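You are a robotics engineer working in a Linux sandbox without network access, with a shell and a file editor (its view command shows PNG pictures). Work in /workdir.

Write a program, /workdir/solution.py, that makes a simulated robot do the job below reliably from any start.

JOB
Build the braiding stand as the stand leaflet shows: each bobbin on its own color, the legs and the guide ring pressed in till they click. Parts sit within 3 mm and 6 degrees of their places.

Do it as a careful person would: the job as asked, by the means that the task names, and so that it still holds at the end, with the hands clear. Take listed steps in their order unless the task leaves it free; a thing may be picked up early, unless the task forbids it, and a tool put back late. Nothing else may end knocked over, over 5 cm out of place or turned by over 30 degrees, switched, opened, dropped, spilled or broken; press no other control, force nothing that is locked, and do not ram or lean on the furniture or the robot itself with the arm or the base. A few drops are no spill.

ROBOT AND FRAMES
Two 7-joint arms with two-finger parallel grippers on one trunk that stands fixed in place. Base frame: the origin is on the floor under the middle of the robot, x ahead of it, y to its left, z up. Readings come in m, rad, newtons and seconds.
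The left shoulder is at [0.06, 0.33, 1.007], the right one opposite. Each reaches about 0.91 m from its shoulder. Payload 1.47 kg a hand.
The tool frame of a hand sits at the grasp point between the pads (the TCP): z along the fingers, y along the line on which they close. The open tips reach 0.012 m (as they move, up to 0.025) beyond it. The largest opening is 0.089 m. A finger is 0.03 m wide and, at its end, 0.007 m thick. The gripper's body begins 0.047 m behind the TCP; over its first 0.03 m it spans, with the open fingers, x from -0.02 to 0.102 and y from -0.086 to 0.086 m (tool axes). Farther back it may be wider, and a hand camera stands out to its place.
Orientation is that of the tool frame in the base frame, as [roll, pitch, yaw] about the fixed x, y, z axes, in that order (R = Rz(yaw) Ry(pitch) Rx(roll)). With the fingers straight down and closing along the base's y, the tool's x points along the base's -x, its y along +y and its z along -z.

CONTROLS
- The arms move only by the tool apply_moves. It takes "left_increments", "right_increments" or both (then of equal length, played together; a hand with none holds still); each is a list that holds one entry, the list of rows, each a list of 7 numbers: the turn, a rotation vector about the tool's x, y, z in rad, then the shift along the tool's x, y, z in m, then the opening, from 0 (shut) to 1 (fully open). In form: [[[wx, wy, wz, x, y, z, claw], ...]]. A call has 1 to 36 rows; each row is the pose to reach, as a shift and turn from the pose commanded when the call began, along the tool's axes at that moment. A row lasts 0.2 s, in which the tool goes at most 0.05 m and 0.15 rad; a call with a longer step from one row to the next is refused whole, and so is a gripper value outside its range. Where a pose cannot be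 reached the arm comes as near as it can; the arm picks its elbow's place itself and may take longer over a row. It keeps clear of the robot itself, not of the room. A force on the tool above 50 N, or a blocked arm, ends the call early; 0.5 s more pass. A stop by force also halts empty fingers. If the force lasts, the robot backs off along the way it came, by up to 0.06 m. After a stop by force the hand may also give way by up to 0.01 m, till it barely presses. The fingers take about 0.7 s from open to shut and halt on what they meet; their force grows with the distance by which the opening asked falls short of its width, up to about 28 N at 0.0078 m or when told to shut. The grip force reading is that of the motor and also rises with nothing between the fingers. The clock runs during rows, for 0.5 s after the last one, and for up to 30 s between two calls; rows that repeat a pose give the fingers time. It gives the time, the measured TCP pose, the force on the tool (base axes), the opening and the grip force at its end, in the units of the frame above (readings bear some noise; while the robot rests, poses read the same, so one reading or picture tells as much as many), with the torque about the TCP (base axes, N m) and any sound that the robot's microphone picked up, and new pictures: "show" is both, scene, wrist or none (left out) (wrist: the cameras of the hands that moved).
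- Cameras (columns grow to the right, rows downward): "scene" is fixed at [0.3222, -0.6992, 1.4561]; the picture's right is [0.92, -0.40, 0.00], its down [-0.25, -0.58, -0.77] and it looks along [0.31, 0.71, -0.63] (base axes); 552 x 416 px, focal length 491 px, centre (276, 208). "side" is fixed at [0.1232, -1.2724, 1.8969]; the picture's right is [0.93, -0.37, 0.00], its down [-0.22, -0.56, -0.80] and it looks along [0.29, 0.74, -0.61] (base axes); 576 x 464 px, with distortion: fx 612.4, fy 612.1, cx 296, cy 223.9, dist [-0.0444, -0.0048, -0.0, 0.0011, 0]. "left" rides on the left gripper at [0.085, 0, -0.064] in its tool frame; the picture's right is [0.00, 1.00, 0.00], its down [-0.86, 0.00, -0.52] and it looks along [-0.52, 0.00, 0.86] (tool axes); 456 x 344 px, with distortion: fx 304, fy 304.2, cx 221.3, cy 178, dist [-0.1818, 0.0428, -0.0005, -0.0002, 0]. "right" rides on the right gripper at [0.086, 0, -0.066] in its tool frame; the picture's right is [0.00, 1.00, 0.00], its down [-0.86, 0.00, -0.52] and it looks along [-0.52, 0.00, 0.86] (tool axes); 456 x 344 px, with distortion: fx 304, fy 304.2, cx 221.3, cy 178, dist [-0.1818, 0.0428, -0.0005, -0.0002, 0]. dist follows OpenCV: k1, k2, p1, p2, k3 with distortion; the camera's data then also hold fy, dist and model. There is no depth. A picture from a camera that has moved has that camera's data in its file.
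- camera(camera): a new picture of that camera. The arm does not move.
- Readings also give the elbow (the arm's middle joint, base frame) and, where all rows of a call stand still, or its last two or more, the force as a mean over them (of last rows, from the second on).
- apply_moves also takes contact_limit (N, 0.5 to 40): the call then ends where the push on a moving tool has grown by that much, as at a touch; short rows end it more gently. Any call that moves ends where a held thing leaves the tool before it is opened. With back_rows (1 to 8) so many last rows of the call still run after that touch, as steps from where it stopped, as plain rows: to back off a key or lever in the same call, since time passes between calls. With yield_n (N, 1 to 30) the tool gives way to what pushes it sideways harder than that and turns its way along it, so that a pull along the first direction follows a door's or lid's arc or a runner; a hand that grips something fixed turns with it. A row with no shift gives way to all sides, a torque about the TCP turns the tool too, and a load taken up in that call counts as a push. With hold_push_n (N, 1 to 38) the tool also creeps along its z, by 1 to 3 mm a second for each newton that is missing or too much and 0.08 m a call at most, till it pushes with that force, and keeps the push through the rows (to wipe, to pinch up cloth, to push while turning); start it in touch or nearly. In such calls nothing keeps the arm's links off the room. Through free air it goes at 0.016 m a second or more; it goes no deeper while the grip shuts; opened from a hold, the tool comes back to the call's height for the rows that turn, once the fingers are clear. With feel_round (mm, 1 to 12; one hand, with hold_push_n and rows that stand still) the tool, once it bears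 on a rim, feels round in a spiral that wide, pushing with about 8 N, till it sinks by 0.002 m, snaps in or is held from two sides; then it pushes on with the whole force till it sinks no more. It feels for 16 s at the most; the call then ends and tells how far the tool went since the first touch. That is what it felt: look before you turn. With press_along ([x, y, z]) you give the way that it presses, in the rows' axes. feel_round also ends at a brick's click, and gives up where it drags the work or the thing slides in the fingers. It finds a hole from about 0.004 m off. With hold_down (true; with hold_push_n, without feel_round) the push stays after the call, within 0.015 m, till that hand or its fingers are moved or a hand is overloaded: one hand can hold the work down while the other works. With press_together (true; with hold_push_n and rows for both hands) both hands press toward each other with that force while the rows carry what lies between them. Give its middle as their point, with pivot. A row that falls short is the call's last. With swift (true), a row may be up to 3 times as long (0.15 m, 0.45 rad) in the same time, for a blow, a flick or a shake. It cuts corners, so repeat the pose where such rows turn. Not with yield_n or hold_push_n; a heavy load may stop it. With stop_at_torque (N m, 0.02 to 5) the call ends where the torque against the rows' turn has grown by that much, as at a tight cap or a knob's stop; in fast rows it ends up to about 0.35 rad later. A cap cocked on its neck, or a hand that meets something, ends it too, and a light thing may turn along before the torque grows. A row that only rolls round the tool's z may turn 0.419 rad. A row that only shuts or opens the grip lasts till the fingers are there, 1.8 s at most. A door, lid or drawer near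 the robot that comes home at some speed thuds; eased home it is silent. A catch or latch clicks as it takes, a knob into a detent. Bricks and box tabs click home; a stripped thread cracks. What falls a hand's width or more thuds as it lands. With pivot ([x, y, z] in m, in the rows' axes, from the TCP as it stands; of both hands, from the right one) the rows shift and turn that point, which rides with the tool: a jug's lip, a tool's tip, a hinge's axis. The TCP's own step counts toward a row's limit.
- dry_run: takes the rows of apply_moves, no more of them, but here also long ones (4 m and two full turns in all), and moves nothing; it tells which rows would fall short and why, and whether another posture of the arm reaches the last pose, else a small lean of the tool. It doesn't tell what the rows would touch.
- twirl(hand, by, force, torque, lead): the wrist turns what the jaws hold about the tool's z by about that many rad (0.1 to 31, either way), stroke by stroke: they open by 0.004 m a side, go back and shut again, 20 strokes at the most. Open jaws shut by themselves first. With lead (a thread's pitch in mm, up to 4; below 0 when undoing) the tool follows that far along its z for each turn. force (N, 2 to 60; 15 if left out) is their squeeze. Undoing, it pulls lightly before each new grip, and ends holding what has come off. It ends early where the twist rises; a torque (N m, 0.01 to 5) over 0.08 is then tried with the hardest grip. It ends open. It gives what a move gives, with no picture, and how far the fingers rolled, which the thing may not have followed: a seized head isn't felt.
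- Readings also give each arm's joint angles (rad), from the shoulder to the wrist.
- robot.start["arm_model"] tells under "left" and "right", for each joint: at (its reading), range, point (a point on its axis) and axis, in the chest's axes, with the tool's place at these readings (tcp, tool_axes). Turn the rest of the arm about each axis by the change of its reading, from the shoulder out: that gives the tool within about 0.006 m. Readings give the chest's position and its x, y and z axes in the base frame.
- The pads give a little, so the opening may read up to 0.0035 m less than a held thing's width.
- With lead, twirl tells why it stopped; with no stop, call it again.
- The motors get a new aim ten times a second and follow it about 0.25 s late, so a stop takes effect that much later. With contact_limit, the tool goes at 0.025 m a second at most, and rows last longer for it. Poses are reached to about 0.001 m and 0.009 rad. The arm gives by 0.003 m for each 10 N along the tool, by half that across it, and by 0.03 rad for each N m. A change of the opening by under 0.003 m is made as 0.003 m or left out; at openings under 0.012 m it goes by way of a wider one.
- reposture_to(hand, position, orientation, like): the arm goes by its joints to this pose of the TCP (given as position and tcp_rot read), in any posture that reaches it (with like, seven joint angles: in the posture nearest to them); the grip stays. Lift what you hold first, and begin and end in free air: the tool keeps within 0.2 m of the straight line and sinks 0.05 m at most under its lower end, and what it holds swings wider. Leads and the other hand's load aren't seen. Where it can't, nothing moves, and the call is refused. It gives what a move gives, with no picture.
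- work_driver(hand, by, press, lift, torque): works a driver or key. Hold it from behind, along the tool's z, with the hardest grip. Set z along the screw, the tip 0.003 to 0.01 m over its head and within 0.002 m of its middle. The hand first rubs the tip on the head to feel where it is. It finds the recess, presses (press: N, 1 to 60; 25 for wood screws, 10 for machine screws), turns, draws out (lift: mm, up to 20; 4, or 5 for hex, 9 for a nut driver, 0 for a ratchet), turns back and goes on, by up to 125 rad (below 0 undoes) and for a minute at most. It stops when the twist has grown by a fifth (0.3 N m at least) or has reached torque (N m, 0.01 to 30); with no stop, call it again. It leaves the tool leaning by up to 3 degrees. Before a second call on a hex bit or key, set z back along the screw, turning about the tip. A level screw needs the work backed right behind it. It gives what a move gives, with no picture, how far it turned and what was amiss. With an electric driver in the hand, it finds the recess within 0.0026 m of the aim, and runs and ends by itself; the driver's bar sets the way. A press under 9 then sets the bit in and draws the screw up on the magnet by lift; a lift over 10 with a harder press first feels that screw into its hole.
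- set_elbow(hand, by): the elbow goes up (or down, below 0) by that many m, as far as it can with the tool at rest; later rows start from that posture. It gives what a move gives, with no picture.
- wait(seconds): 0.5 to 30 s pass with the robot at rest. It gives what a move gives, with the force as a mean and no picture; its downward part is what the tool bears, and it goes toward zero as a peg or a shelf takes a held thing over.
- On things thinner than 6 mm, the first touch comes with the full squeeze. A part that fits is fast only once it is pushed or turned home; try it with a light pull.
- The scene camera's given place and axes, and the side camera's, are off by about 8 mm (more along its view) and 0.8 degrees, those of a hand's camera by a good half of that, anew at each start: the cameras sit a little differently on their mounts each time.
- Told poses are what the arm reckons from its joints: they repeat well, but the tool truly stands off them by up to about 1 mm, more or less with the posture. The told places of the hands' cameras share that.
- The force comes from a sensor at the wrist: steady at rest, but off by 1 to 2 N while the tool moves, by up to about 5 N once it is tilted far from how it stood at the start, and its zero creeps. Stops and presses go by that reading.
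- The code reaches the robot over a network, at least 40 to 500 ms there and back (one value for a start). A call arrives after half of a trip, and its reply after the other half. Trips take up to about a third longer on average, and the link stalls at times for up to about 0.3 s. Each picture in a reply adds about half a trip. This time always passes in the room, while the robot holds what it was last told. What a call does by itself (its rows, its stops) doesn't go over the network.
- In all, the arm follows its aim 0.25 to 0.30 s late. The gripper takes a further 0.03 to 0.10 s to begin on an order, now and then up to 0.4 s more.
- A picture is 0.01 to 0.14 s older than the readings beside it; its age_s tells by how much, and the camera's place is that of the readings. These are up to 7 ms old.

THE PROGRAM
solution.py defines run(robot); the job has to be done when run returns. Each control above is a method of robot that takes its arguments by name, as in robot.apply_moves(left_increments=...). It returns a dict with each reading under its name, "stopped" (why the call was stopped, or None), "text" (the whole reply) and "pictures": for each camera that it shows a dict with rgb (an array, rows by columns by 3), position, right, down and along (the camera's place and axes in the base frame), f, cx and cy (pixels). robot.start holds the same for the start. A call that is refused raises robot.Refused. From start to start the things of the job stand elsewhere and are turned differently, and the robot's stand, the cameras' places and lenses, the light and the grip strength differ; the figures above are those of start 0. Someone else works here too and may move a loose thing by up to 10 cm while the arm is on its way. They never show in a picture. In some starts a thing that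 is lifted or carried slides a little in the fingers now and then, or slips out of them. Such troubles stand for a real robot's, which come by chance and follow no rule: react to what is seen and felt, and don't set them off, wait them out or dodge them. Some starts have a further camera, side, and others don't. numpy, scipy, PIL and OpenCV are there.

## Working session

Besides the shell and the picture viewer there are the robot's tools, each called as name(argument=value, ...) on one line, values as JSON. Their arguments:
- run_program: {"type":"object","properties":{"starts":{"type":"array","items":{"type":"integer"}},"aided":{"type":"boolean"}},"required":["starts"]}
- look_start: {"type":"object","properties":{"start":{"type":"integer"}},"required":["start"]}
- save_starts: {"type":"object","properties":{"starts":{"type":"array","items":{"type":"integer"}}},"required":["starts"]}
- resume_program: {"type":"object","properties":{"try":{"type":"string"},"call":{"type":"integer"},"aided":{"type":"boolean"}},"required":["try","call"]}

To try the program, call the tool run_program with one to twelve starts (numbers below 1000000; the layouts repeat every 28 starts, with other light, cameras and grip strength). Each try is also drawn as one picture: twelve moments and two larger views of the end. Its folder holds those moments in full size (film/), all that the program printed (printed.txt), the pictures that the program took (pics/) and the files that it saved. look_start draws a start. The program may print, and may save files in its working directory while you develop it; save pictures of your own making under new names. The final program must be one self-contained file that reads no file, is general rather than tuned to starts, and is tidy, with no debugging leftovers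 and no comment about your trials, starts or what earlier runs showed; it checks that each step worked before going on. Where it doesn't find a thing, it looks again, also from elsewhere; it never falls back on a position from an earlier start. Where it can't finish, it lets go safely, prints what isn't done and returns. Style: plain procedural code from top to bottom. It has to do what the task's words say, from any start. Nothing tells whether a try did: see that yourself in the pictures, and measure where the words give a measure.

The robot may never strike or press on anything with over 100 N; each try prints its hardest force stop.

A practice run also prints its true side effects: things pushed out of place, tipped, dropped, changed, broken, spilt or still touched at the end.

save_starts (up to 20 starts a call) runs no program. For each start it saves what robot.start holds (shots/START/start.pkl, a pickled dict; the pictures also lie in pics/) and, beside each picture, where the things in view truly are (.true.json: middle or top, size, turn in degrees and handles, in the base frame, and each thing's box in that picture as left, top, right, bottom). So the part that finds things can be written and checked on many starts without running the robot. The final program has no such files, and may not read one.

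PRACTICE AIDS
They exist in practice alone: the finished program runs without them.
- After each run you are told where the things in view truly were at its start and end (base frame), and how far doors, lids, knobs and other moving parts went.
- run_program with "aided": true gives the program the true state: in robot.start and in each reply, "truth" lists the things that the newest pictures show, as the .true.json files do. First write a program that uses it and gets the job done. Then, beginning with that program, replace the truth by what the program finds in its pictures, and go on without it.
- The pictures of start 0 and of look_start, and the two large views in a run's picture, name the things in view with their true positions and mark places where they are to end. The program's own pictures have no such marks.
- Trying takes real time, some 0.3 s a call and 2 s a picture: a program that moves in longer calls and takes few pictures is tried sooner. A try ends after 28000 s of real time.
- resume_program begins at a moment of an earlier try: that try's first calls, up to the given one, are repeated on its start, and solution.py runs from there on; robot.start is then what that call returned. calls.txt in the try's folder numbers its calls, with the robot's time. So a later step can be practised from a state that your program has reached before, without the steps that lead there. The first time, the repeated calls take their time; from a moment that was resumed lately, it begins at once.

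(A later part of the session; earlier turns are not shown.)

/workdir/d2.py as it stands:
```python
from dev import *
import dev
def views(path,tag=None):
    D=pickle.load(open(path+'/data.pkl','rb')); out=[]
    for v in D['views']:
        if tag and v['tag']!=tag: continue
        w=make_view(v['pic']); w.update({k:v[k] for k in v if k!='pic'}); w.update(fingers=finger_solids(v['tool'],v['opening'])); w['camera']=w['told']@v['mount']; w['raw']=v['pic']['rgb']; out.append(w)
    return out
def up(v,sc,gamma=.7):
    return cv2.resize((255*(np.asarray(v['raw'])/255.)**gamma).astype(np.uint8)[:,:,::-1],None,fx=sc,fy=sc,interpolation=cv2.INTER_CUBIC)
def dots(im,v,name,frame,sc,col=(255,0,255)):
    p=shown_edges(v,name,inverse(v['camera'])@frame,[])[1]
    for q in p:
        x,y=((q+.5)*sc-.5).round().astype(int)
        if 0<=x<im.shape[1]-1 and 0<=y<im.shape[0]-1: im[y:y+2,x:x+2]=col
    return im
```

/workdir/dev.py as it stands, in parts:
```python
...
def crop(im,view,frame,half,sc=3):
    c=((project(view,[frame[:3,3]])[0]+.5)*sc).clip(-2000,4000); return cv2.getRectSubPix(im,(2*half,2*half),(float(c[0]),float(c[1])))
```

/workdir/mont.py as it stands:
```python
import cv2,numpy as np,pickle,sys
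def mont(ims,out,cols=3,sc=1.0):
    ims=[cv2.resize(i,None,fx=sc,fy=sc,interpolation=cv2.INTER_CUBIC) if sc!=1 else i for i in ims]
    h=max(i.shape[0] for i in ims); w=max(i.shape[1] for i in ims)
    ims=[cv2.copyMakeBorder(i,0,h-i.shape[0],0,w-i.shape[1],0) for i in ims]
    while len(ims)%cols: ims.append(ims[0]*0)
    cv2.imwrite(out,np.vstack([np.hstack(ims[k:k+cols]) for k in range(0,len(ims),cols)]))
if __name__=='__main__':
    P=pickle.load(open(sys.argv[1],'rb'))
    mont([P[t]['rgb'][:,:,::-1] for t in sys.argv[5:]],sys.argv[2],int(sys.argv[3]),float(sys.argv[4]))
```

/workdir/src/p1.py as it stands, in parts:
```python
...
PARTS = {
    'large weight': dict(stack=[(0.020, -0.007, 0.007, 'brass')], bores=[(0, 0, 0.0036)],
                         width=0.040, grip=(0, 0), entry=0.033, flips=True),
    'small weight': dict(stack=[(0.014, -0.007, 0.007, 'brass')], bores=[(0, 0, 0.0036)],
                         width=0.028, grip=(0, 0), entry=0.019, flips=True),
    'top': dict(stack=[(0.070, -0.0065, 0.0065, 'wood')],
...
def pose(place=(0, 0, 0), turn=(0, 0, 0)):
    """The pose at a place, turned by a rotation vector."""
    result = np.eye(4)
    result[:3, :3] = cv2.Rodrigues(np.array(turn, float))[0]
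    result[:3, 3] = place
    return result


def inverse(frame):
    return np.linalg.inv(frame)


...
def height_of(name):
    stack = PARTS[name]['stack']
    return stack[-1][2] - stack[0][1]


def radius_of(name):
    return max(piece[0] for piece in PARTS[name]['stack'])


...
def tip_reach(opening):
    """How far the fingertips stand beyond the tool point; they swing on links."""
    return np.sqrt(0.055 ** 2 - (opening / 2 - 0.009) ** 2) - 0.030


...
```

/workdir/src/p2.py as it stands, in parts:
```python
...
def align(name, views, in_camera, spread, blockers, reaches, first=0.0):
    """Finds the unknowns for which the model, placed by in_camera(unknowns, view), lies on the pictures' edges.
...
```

```bash
cd /workdir && cat > t12.py <<'EOF'
from d2 import *
def ih(v,hyp):
    name,grasp=v['held']; tool=v['tool']
    pinch = pose((0, 0, tip_reach(PARTS[name]['width']) - 0.008))
    size = np.array([radius_of(name), radius_of(name), height_of(name) / 2])
    slid=lambda c: pinch @ pose(c[:3], c[3:6]) @ inverse(pinch) @ grasp
    ic=lambda c,view: inverse(view['camera']) @ tool @ slid(c) @ np.diag([*(1 + c[[6, 6, 7]] / size), 1])
    slide,swing=hyp
    spread = (0.0015 + 0.01 * abs(swing), 0.0007, 0.0007 + abs(slide), .004, 0.015 + abs(swing), .004, 0.0003, 0.0003)
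    c,(s,)=align(name,[v],ic,spread,[],(5,3,2,2),np.array([0,0,slide,0,swing,0,0,0]))
    return v['camera']@ic(c,v),s,c
ims=[]
for path,t,alt in [('020_start227',230.2,(.009,.44)),('020_start235',232.9,(0,-.2)),('017_start10',494.3,(0,-.04))]:
    v=[v for v in views('runs/'+path,'look_in_hand') if abs(v['time']-t)<.3][0]
    row=[]
    for h in (None,(0,0),alt):
        im=up(v,3); f,s,c=ih(v,h or (0,0))
        if h: dots(im,v,v['held'][0],f,3); print(path,s,c*1000)
        row.append(crop(im,v,ih(v,(0,0))[0],200))
    ims.append(np.hstack(row))
cv2.imwrite('v/a.png',np.vstack(ims))
EOF
python t12.py
```

```text
020_start227 0.57230588521818 [  1.24    0.573   0.396   1.69  -10.881   3.036  -0.158   0.033]
020_start227 0.5899315225585535 [ -1.538   0.834   8.179   0.128 462.497   0.221  -0.069  -0.007]
020_start235 0.6283436342597749 [-0.313 -0.074  0.218  1.607 -5.424  0.929 -0.236 -0.062]
020_start235 0.5380279168284513 [  0.738  -0.194  -0.409   0.508 -80.373   0.308   0.369   0.081]
017_start10 0.26238872955682646 [-0.904  0.637 -0.018 -0.012  7.942  0.015 -0.191  0.001]
017_start10 0.27463663848477116 [-0.751  0.46   0.092 -0.52  24.811 -0.074 -0.153 -0.054]
```

View /workdir/v/a.png

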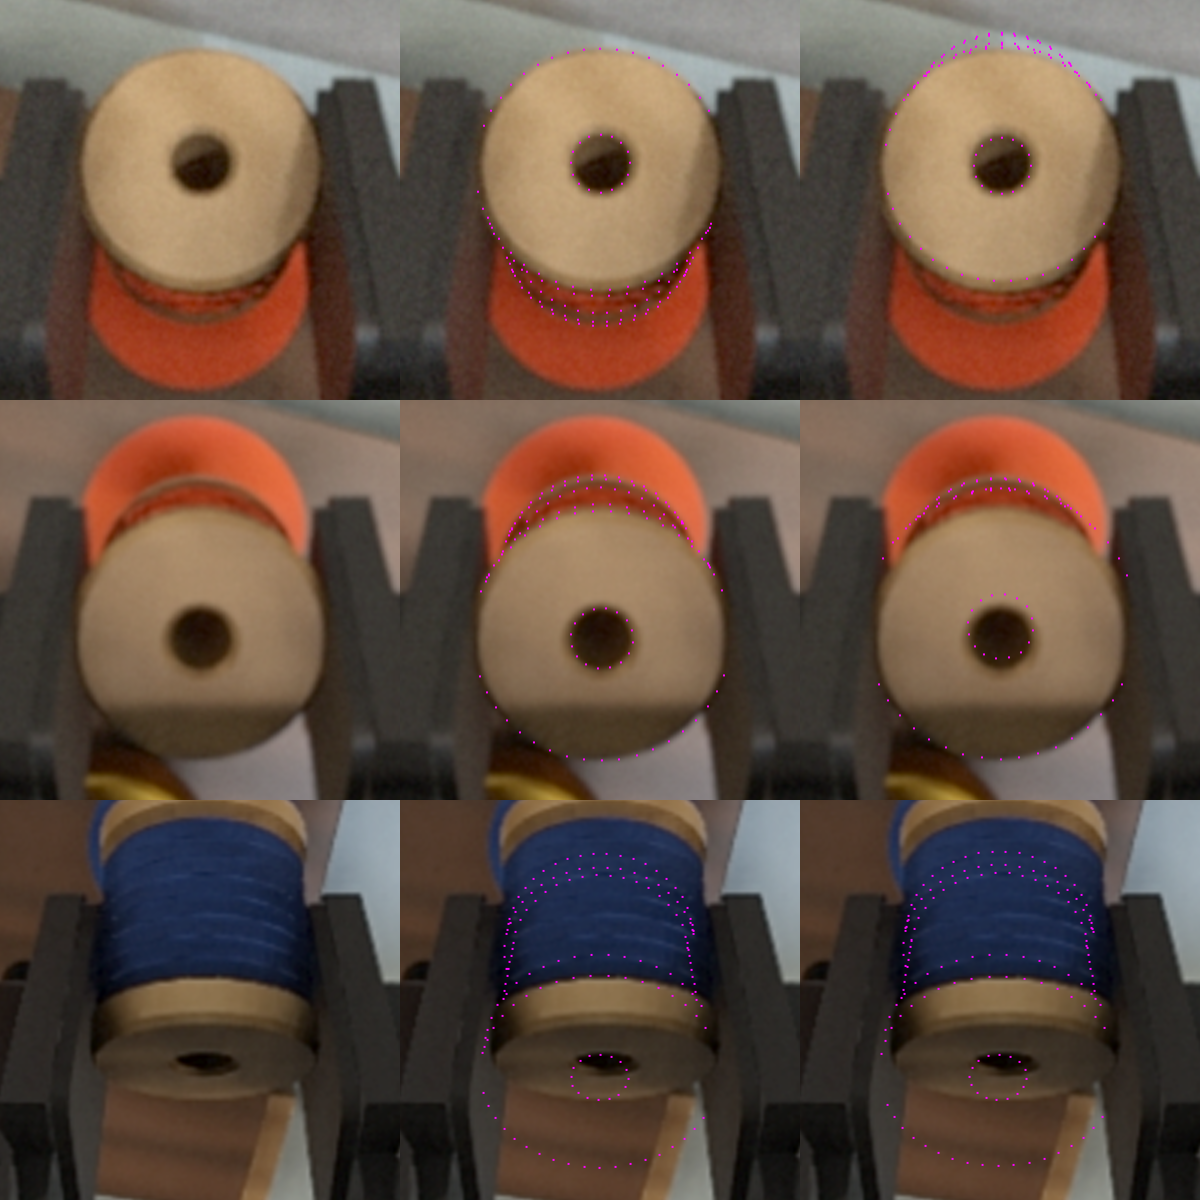

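```bash
cd /workdir && sq(){ sed 's/  */ /g' | cut -c1-${1:-200}; }; awk '$1>380 && $1<530' runs/017_start10/log.txt | grep -v "feel_to.*touch\|bear_down" | sq 190; grep -h "in hand" runs/01[78]*/log.txt runs/020*/log.txt | awk '{print int($4*10)/10}' | sort | uniq -c | tr '\n' ' '
```

```text
 386.7 lowered True [-0.6 0.5 0.4]
 388.9 judge in_seat green bobbin 0.55 [ 0.1 0.7 -0.3]
 388.9 plan left 0.95 pick tilt 20 turn 1.2 place tilt 20 turn -1.6 grasp [-0. 0. 20.2] 0.7s
 388.9 plan right 1.32 pick tilt 30 turn -1.1 place tilt 30 turn -1.1 grasp [-0. 0. 23.7] 0.7s
 388.9 CHOOSE yellow bobbin left seat 1.4s
 388.9 plan left 0.95 pick tilt 20 turn 1.2 place tilt 20 turn -1.6 grasp [-0. 0. 20.2] 0.7s
 402.5 judge look_again yellow bobbin 0.48 [-0.3 0.2 -0.2]
 402.5 search 0.67 (array([-3.2, -4. , 0.4]), 0.1)
 402.5 search 0.63 (array([3.2, 4.2, 0.3]), 0.1)
 402.5 look True [0.5841 0.1904 0.7661] 0.1 truth wound bobbin err [2.1 0.4 0.1] tilt 0 1.6s
 402.5 plan left 0.79 pick tilt 20 turn 1.2 place tilt 20 turn -1.6 grasp [-0. 0. 20.2] 0.7s
 410.3 feel_to l [0.5874 0.1957 0.7848] lag [-0.7 -0.3 -0.3] F [-0.8 0. -0.2] op 0.0436 
 411.5 set_fingers l [0.5876 0.1957 0.7852] lag [-0.3 -0.3 0.2] F [-0.7 -0.2 -0.2] op 0.0296 
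 422.3 align fit base [-0.3 -0.3 0.6 0. 0. 1. ] [0.82]
 422.3 in hand 0.38 [ 0.5 -0.6 -1. -0.3 -0.8] alt 0.50 [ 0.3 -0.6 -5.9 0.2 -115.6] truth wound bobbin err [-0.9 -3.4 1.1] tilt 0
 460.2 lowered True [-2.7 -2.2 -0.6]
 462.3 judge in_seat yellow bobbin 0.57 [-1. -0.2 -0.6]
 462.3 plan left 1.11 pick tilt 17 turn -2.0 place tilt 20 turn -0.1 grasp [ 0. -0. 21.7] 0.8s
 462.3 plan right 0.55 pick tilt 20 turn -0.6 place tilt 0 turn -0.1 grasp [-0. 0. 21.7] 1.0s
 462.3 CHOOSE blue bobbin right seat 1.8s
 470.5 plan right 0.55 pick tilt 20 turn -0.6 place tilt 0 turn -0.1 grasp [-0. 0. 21.7] 0.9s
 478.2 judge look_again blue bobbin 0.65 [-1.3 0. -1.4]
 478.2 search 0.65 (array([-9.1, -3.6, -0.6]), 15.5)
 478.2 look True [0.4613 0.158 0.761 ] 15.5 truth wound bobbin err [-7.7 -5. -0. ] tilt 19 1.0s
 478.2 plan right 0.42 pick tilt 7 turn -0.2 place tilt 10 turn -0.2 grasp [ 0. 0. 20.2] 0.7s
 486.7 feel_to r [0.4618 0.1599 0.7813] lag [ 0.4 -0.5 0.3] F [ 0.2 -0.2 -0.2] op 0.0436 
 487.8 set_fingers r [0.4615 0.1601 0.7814] lag [ 0. -0.2 0.3] F [ 0.1 -0.2 0.1] op 0.0296 
 494.3 align fit base [-0. -0.5 -0.4 0. 0. -1.2] [0.92]
 494.3 in hand 0.26 [-0.9 0.6 -0. -0.1 7.5] alt 0.31 [ -1.8 1. -0.2 -0.7 -41.8] truth wound bobbin err [-8.9 -1.8 -1.3] tilt 34
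      1 0.2       7 0.3      25 0.4      59 0.5      71 0.6      65 0.7      16 0.8 
```

```bash
cd /workdir && cat mk.sh ed.py dev.py && wc -l src/*.py && cat src/p1.py
```

```text
#!/bin/bash
cd /workdir; cat src/p[1-8].py "$@" > solution.py; python -c "import solution" && wc -l solution.py
def sub(f,a,b,n=1):
    s=open(f).read(); assert s.count(a)>=1,(f,a); assert n==0 or s.count(a)==n,(f,a,s.count(a)); open(f,'w').write(s.replace(a,b))
def swap(f,first,nxt,new):
    s=open(f).read(); a=s.index(first); b=s.index(nxt,a+1) if nxt else len(s); open(f,'w').write(s[:a]+new+s[b:])
import os; os.environ["OMP_NUM_THREADS"]=os.environ["OPENBLAS_NUM_THREADS"]="1"
import os,glob,pickle,time,sys
SRC=''.join(open(f'/workdir/src/p{k}.py').read() for k in range(1,9) if os.path.exists(f'/workdir/src/p{k}.py'))
exec(SRC)
from mont import mont
np.set_printoptions(precision=3,suppress=True,linewidth=170)
SH={'left':np.array([.06,.33,1.007]),'right':np.array([.06,-.33,1.007])}
def load(path,cal=True):
    D=pickle.load(open(path,'rb')); V=[]
    for v in D['views']:
        w=make_view(v['pic']); w.update({k:v[k] for k in v if k!='pic'}); w.update(fingers=finger_solids(v['tool'],v['opening'])); w['camera']=w['told']@v.get('mount',np.eye(4)); V.append(w)
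    job=dict(mount={},shoulder=SH,parts={},done=[],held=None,white={})
    if cal:
        for h in HANDS:
            vs=[v for v in V if v['hand']==h][:6]
            job['stand']=calibrate(job,h,vs)
        for v in V: v['camera']=v['told']@job['mount'][v['hand']]
    T={}
    for tr in [D['truth']]+[v['truth'] for v in V[:12]]:
        for t in tr or []: T[(t['name'],tuple(t['centre']))]=t
    return job,V,list(T.values())
def surveys():
    out=[]
    for p in sorted(glob.glob('/workdir/runs/01[013]_*/data.pkl')):
        if len(pickle.load(open(p,'rb'))['views'])==12: out.append(p)
    return out
KIND={'large counterweight':'large weight','small counterweight':'small weight','wound bobbin':'red bobbin','round stand top':'top','stand leg':'leg 1','guide ring':'ring'}
def draw(view,name,frame,col=(255,0,255),sc=3,im=None):
    im=cv2.resize(view['image'].clip(0,255).astype(np.uint8)[:,:,::-1],None,fx=sc,fy=sc,interpolation=cv2.INTER_CUBIC) if im is None else im
    ic=inverse(view['camera'])@frame; e=outline(name,inverse(ic)[:3,3])
    for p in pixels(view,moved(ic,e[:,:3])):
        x,y=((p+.5)*sc-.5).round().astype(int)
        if 0<=x<im.shape[1]-1 and 0<=y<im.shape[0]-1: im[y:y+2,x:x+2]=col
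    return im
def crop(im,view,frame,half,sc=3):
    c=((project(view,[frame[:3,3]])[0]+.5)*sc).clip(-2000,4000); return cv2.getRectSubPix(im,(2*half,2*half),(float(c[0]),float(c[1])))
   36 src/dev_collect.py
   84 src/dev_rec.py
   16 src/dev_survey.py
  232 src/p1.py
  183 src/p2.py
  186 src/p3.py
  213 src/p4.py
  169 src/p5.py
  123 src/p6.py
  276 src/p7.py
   42 src/x_exp.py
   30 src/x_kin.py
 1590 total
"""Builds the braiding stand in the leaflet's order: weights, bobbins, legs, top, guide ring.

Lengths are in m. A pose is a 4x4 matrix in the robot's base frame; a part's pose sits at its
middle with z along its axis. The stand's frame sits in the middle of the base's upper face,
with x toward the red spot and y toward the green one.
"""
import contextlib
import itertools

import cv2
import numpy as np
from scipy.ndimage import gaussian_filter, maximum_filter
from scipy.spatial.transform import Rotation
from scipy.special import expit

UP = np.array([0.0, 0.0, 1.0])
FLIP = np.diag([1.0, -1.0, -1.0, 1.0])
HANDS = ('left', 'right')
FULL_OPENING = 0.089
REACH = 0.641  # from the shoulder to the middle of the wrist
UPPER_ARM, FOREARM, HAND = (0.0525, 0, 0.293), (-0.078, 0, 0.3425), (-0.076, 0, 0.247)  # with all joints at 0
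ROOM = 0.014  # how much wider than a part the fingers open
STANDOFF = 0.06  # how far back from a grasp the hand waits and looks
HOVER = 0.012  # how far above its pin or socket a part waits

# The kit, in the stand's frame.
SPOTS = {'red': (0.066, 0.0), 'green': (0.0, 0.066), 'yellow': (-0.066, 0.0), 'blue': (0.0, -0.066)}
SPOT_RADIUS = 0.0213
SOCKETS = [(0.036, -0.036), (0.036, 0.036), (-0.036, -0.036), (-0.036, 0.036)]
TABLE_Z, BOARD_Z, WALL_Y = -0.0308, -0.0228, 0.59
BOARD_MIDDLE, BOARD_HALF = np.array([-0.04, 0.0]), np.array([0.165, 0.325])
RACK_PLACES = [(x, 0.17, 0.052) for x in (-0.13, -0.07, -0.01, 0.05)]
TOP_PLACE = (0.02, -0.225, -0.0003)
FIXTURES = (  # boxes: middle and half sizes
    [((-0.04, 0.0, -0.0268), (0.165, 0.325, 0.004)),
     ((0.0, 0.0, -0.0114), (0.092, 0.092, 0.0114)),
     ((-0.04, 0.17, -0.0138), (0.118, 0.018, 0.009))]
    + [((0.02, -0.225 + y, -0.0148), (0.05, 0.005, 0.008)) for y in (-0.037, 0.037)]
    + [((x, y, -0.0168), (0.02, 0.02, 0.006)) for x in (-0.082, 0.082) for y in (-0.082, 0.082)])

# The parts.
#   stack  cylinders (radius, from, to, material)     bores  (x, y, radius), seen on both ends
#   width  what the fingers close on                  grip   the point (y, z) that they pinch
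#   entry  height above its seat where it engages     flips  whether either end may be up
#   proud  how far above its seat it stays till it is pressed in
#   slack  how far short of that it may be let go, where the fingers have no room to go all the way
PARTS = {
    'large weight': dict(stack=[(0.020, -0.007, 0.007, 'brass')], bores=[(0, 0, 0.0036)],
                         width=0.040, grip=(0, 0), entry=0.033, flips=True),
    'small weight': dict(stack=[(0.014, -0.007, 0.007, 'brass')], bores=[(0, 0, 0.0036)],
                         width=0.028, grip=(0, 0), entry=0.019, flips=True),
    'top': dict(stack=[(0.070, -0.0065, 0.0065, 'wood')],
                bores=[(0, 0, 0.0217)] + [(x, y, 0.0043) for x, y in SOCKETS],
                width=0.054, grip=(0.0433, 0), entry=0.0125, flips=True),
    'ring': dict(stack=[(0.021, -0.0105, 0.0025, 'black'), (0.027, 0.0025, 0.0085, 'black'),
                        (0.025, 0.0085, 0.0105, 'gloss')], bores=[(0, 0, 0.0175)], funnel=(0.020, 0.0025),
                 width=0.054, grip=(0, 0.0065), entry=0.013, flips=False, proud=0.001, slack=0.003)}
BOBBINS = [colour + ' bobbin' for colour in SPOTS]
PARTS.update({name: dict(stack=[(0.015, -0.018, -0.013, 'wood'), (0.0137, -0.013, 0.013, name.split()[0]),
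                                (0.015, 0.013, 0.018, 'wood')], bores=[(0, 0, 0.0036)],
                         width=0.030, grip=(0, 0), entry=0.022, flips=True) for name in BOBBINS})
LEGS = ['leg %d' % number for number in (1, 2, 3, 4)]
PARTS.update({name: dict(stack=[(0.0046, -0.071, -0.058, 'wood'), (0.0079, -0.058, 0.058, 'wood'),
                                (0.0036, 0.058, 0.071, 'wood')], bores=[],
                         width=0.016, grip=(0, 0.038), entry=0.0135, flips=False, proud=0.001) for name in LEGS})

# The middle of each part in the finished stand, in the leaflet's order.
SEATS = {'large weight': (0, 0, 0.007), 'small weight': (0, 0, 0.021),
         **{name: (*spot, 0.018) for name, spot in zip(BOBBINS, SPOTS.values())},
         **{name: (*socket, 0.0572) for name, socket in zip(LEGS, SOCKETS)},
         'top': (0, 0, 0.122), 'ring': (0, 0, 0.128)}

# The materials' hues (from, to, in degrees) and their least chroma.
HUES = {'red': (-36, -5, 0.62), 'wood': (-62, -42, 0.3), 'brass': (-90, -59, 0.27), 'yellow': (-85, -59, 0.55),
        'green': (-160, -85, 0.25), 'blue': (55, 140, 0.2)}
LEAST_MERIT = 0.45
STANDING = (0.002, 0.002, 0.001, 0.004, 0.004, 0.05)  # how far a part that stands upright may be off its known pose


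class Setback(Exception):
    """A step did not work; the message tells what was amiss."""


# ---------------------------------------------------------------- geometry

def pose(place=(0, 0, 0), turn=(0, 0, 0)):
    """The pose at a place, turned by a rotation vector."""
    result = np.eye(4)
    result[:3, :3] = cv2.Rodrigues(np.array(turn, float))[0]
    result[:3, 3] = place
    return result


def inverse(frame):
    return np.linalg.inv(frame)


def moved(frame, points):
    """Points given in a frame (or in each of many frames), in the frame's parent."""
    return np.asarray(points, float) @ np.swapaxes(frame[..., :3, :3], -1, -2) + frame[..., None, :3, 3]


def shifted(frame, shift):
    result = frame.copy()
    result[..., :3, 3] += shift
    return result


def norm(vectors):
    return np.linalg.norm(vectors, axis=-1)


def unit(vectors):
    return vectors / (norm(vectors)[..., None] + 1e-12)


def turn_of(frame):
    return Rotation.from_matrix(frame[:3, :3]).as_rotvec()


def angle_between(a, b):
    return float(np.arccos(np.clip(a @ b, -1, 1)))


def wrapped(angle):
    return (angle + np.pi) % (2 * np.pi) - np.pi


def hand_pose(heading, tilt):
    """Fingers down, the camera toward a heading; a tilt above 0 swings the tips toward the camera's side."""
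    return pose(turn=heading * UP) @ pose(turn=(0, -tilt, 0)) @ FLIP


def height_of(name):
    stack = PARTS[name]['stack']
    return stack[-1][2] - stack[0][1]


def radius_of(name):
    return max(piece[0] for piece in PARTS[name]['stack'])


def box(frame, half):
    return inverse(frame), np.array(half, float), False


def cylinder(frame, radius, low, high):
    return inverse(frame @ pose((0, 0, (low + high) / 2))), np.array([radius, radius, (high - low) / 2]), True


def part_solids(name, frame):
    return [cylinder(frame, *piece[:3]) for piece in PARTS[name]['stack']]


def fixture_solids(stand):
    pins = [cylinder(stand @ pose((x, y, 0)), 0.0028, 0, 0.022) for x, y in SPOTS.values()]
    return [box(stand @ pose(middle), half) for middle, half in FIXTURES] + pins + [cylinder(stand, 0.0028, 0, 0.033)]


def distance_to(solids, points):
    """How far each point is from the nearest solid; below 0 inside."""
    points = np.asarray(points, np.float32)
    flat = points.reshape(-1, 3).T
    nearest = np.full(flat.shape[1], 1.0, np.float32)
    for to_local, half, is_round in solids:
        to_local, half = to_local.astype(np.float32), half.astype(np.float32)
        local = np.abs(to_local[:3, :3] @ flat + to_local[:3, 3:])
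        if is_round:
            over = np.stack([np.sqrt(local[0] ** 2 + local[1] ** 2) - half[0], local[2] - half[2]])
        else:
            over = local - half[:, None]
        outside = np.sqrt((np.maximum(over, 0) ** 2).sum(0))
        nearest = np.minimum(nearest, outside + np.minimum(over.max(0), 0))
    return nearest.reshape(points.shape[:-1])


def hidden(solids, points, eye, grown=0.0):
    """Whether a solid, grown by that much, stands between each point and the eye."""
    result = np.zeros(len(points), bool)
    for to_local, half, is_round in solids:
        start = moved(to_local, points)
        way = moved(to_local, [eye]) - start + 1e-12
        half = half + grown
        first, second = (-half - start) / way, (half - start) / way
        enter, leave = np.minimum(first, second).max(1), np.maximum(first, second).min(1)
        if is_round:
            a, b = (way[:, :2] ** 2).sum(1), (start[:, :2] * way[:, :2]).sum(1)
            root = np.sqrt(np.maximum(b * b - a * ((start[:, :2] ** 2).sum(1) - half[0] ** 2), 0))
            enter, leave = np.maximum(enter, (-b - root) / a), np.minimum(leave, (-b + root) / a)
        result |= (np.maximum(enter, 0) < np.minimum(leave, 1))
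    return result


def ground_height(stand, points):
    """The height of the table, board, base, rack or rail under each point."""
    local = moved(inverse(stand), points)[..., :2]
    height = np.full(local.shape[:-1], TABLE_Z)
    for middle, half in FIXTURES:
        over = (np.abs(local - middle[:2]) <= half[:2]).all(-1)
        height = np.where(over, np.maximum(height, middle[2] + half[2]), height)
    return height + stand[2, 3]


# ---------------------------------------------------------------- the hand's shape

def tip_reach(opening):
    """How far the fingertips stand beyond the tool point; they swing on links."""
    return np.sqrt(0.055 ** 2 - (opening / 2 - 0.009) ** 2) - 0.030


def finger_solids(tool, opening):
    tip, side = tip_reach(opening), opening / 2
    pieces = [((side + 0.004, tip - 0.02), (0.015, 0.004, 0.02)),
              ((side + 0.008, tip - 0.03), (0.008, 0.007, 0.022)),
              ((side + 0.014, tip - 0.056), (0.015, 0.016, 0.016))]
    return [box(tool @ pose((0, sign * y, z)), half) for sign in (-1, 1) for (y, z), half in pieces]


def hand_balls(opening):
    """Balls (x, y, z, radius) that cover the hand; all but those of the pads include a margin."""
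    tip, side = tip_reach(opening), opening / 2
    half = [(x, side + 0.004, tip - back, 0.004) for x in (-0.0115, 0, 0.0115) for back in (0.004, 0.013, 0.024, 0.035)]
    half += [(0, side + 0.008, tip - back, 0.008) for back in (0.017, 0.028)]
    half += [(x, side + 0.008, tip - 0.048, 0.011) for x in (-0.008, 0.008)]
    half += [(0, 0.042 + 0.37 * opening, tip - 0.072, 0.016), (0, 0.028, -0.066, 0.026),
             (-0.012, 0.042, -0.056, 0.013), (0.012, 0.042, -0.056, 0.013),
             (0, 0.022, -0.10, 0.036), (0, 0.012, -0.14, 0.044)]
    middle = [(0, 0, -0.066, 0.026), (0, 0, -0.18, 0.052), (0, 0, -0.24, 0.052),
              (0.091, 0, -0.077, 0.028), (0.055, 0, -0.105, 0.016), (-0.044, 0, -0.098, 0.031)]
    return np.array(half + [(x, -y, z, radius) for x, y, z, radius in half] + middle)
```

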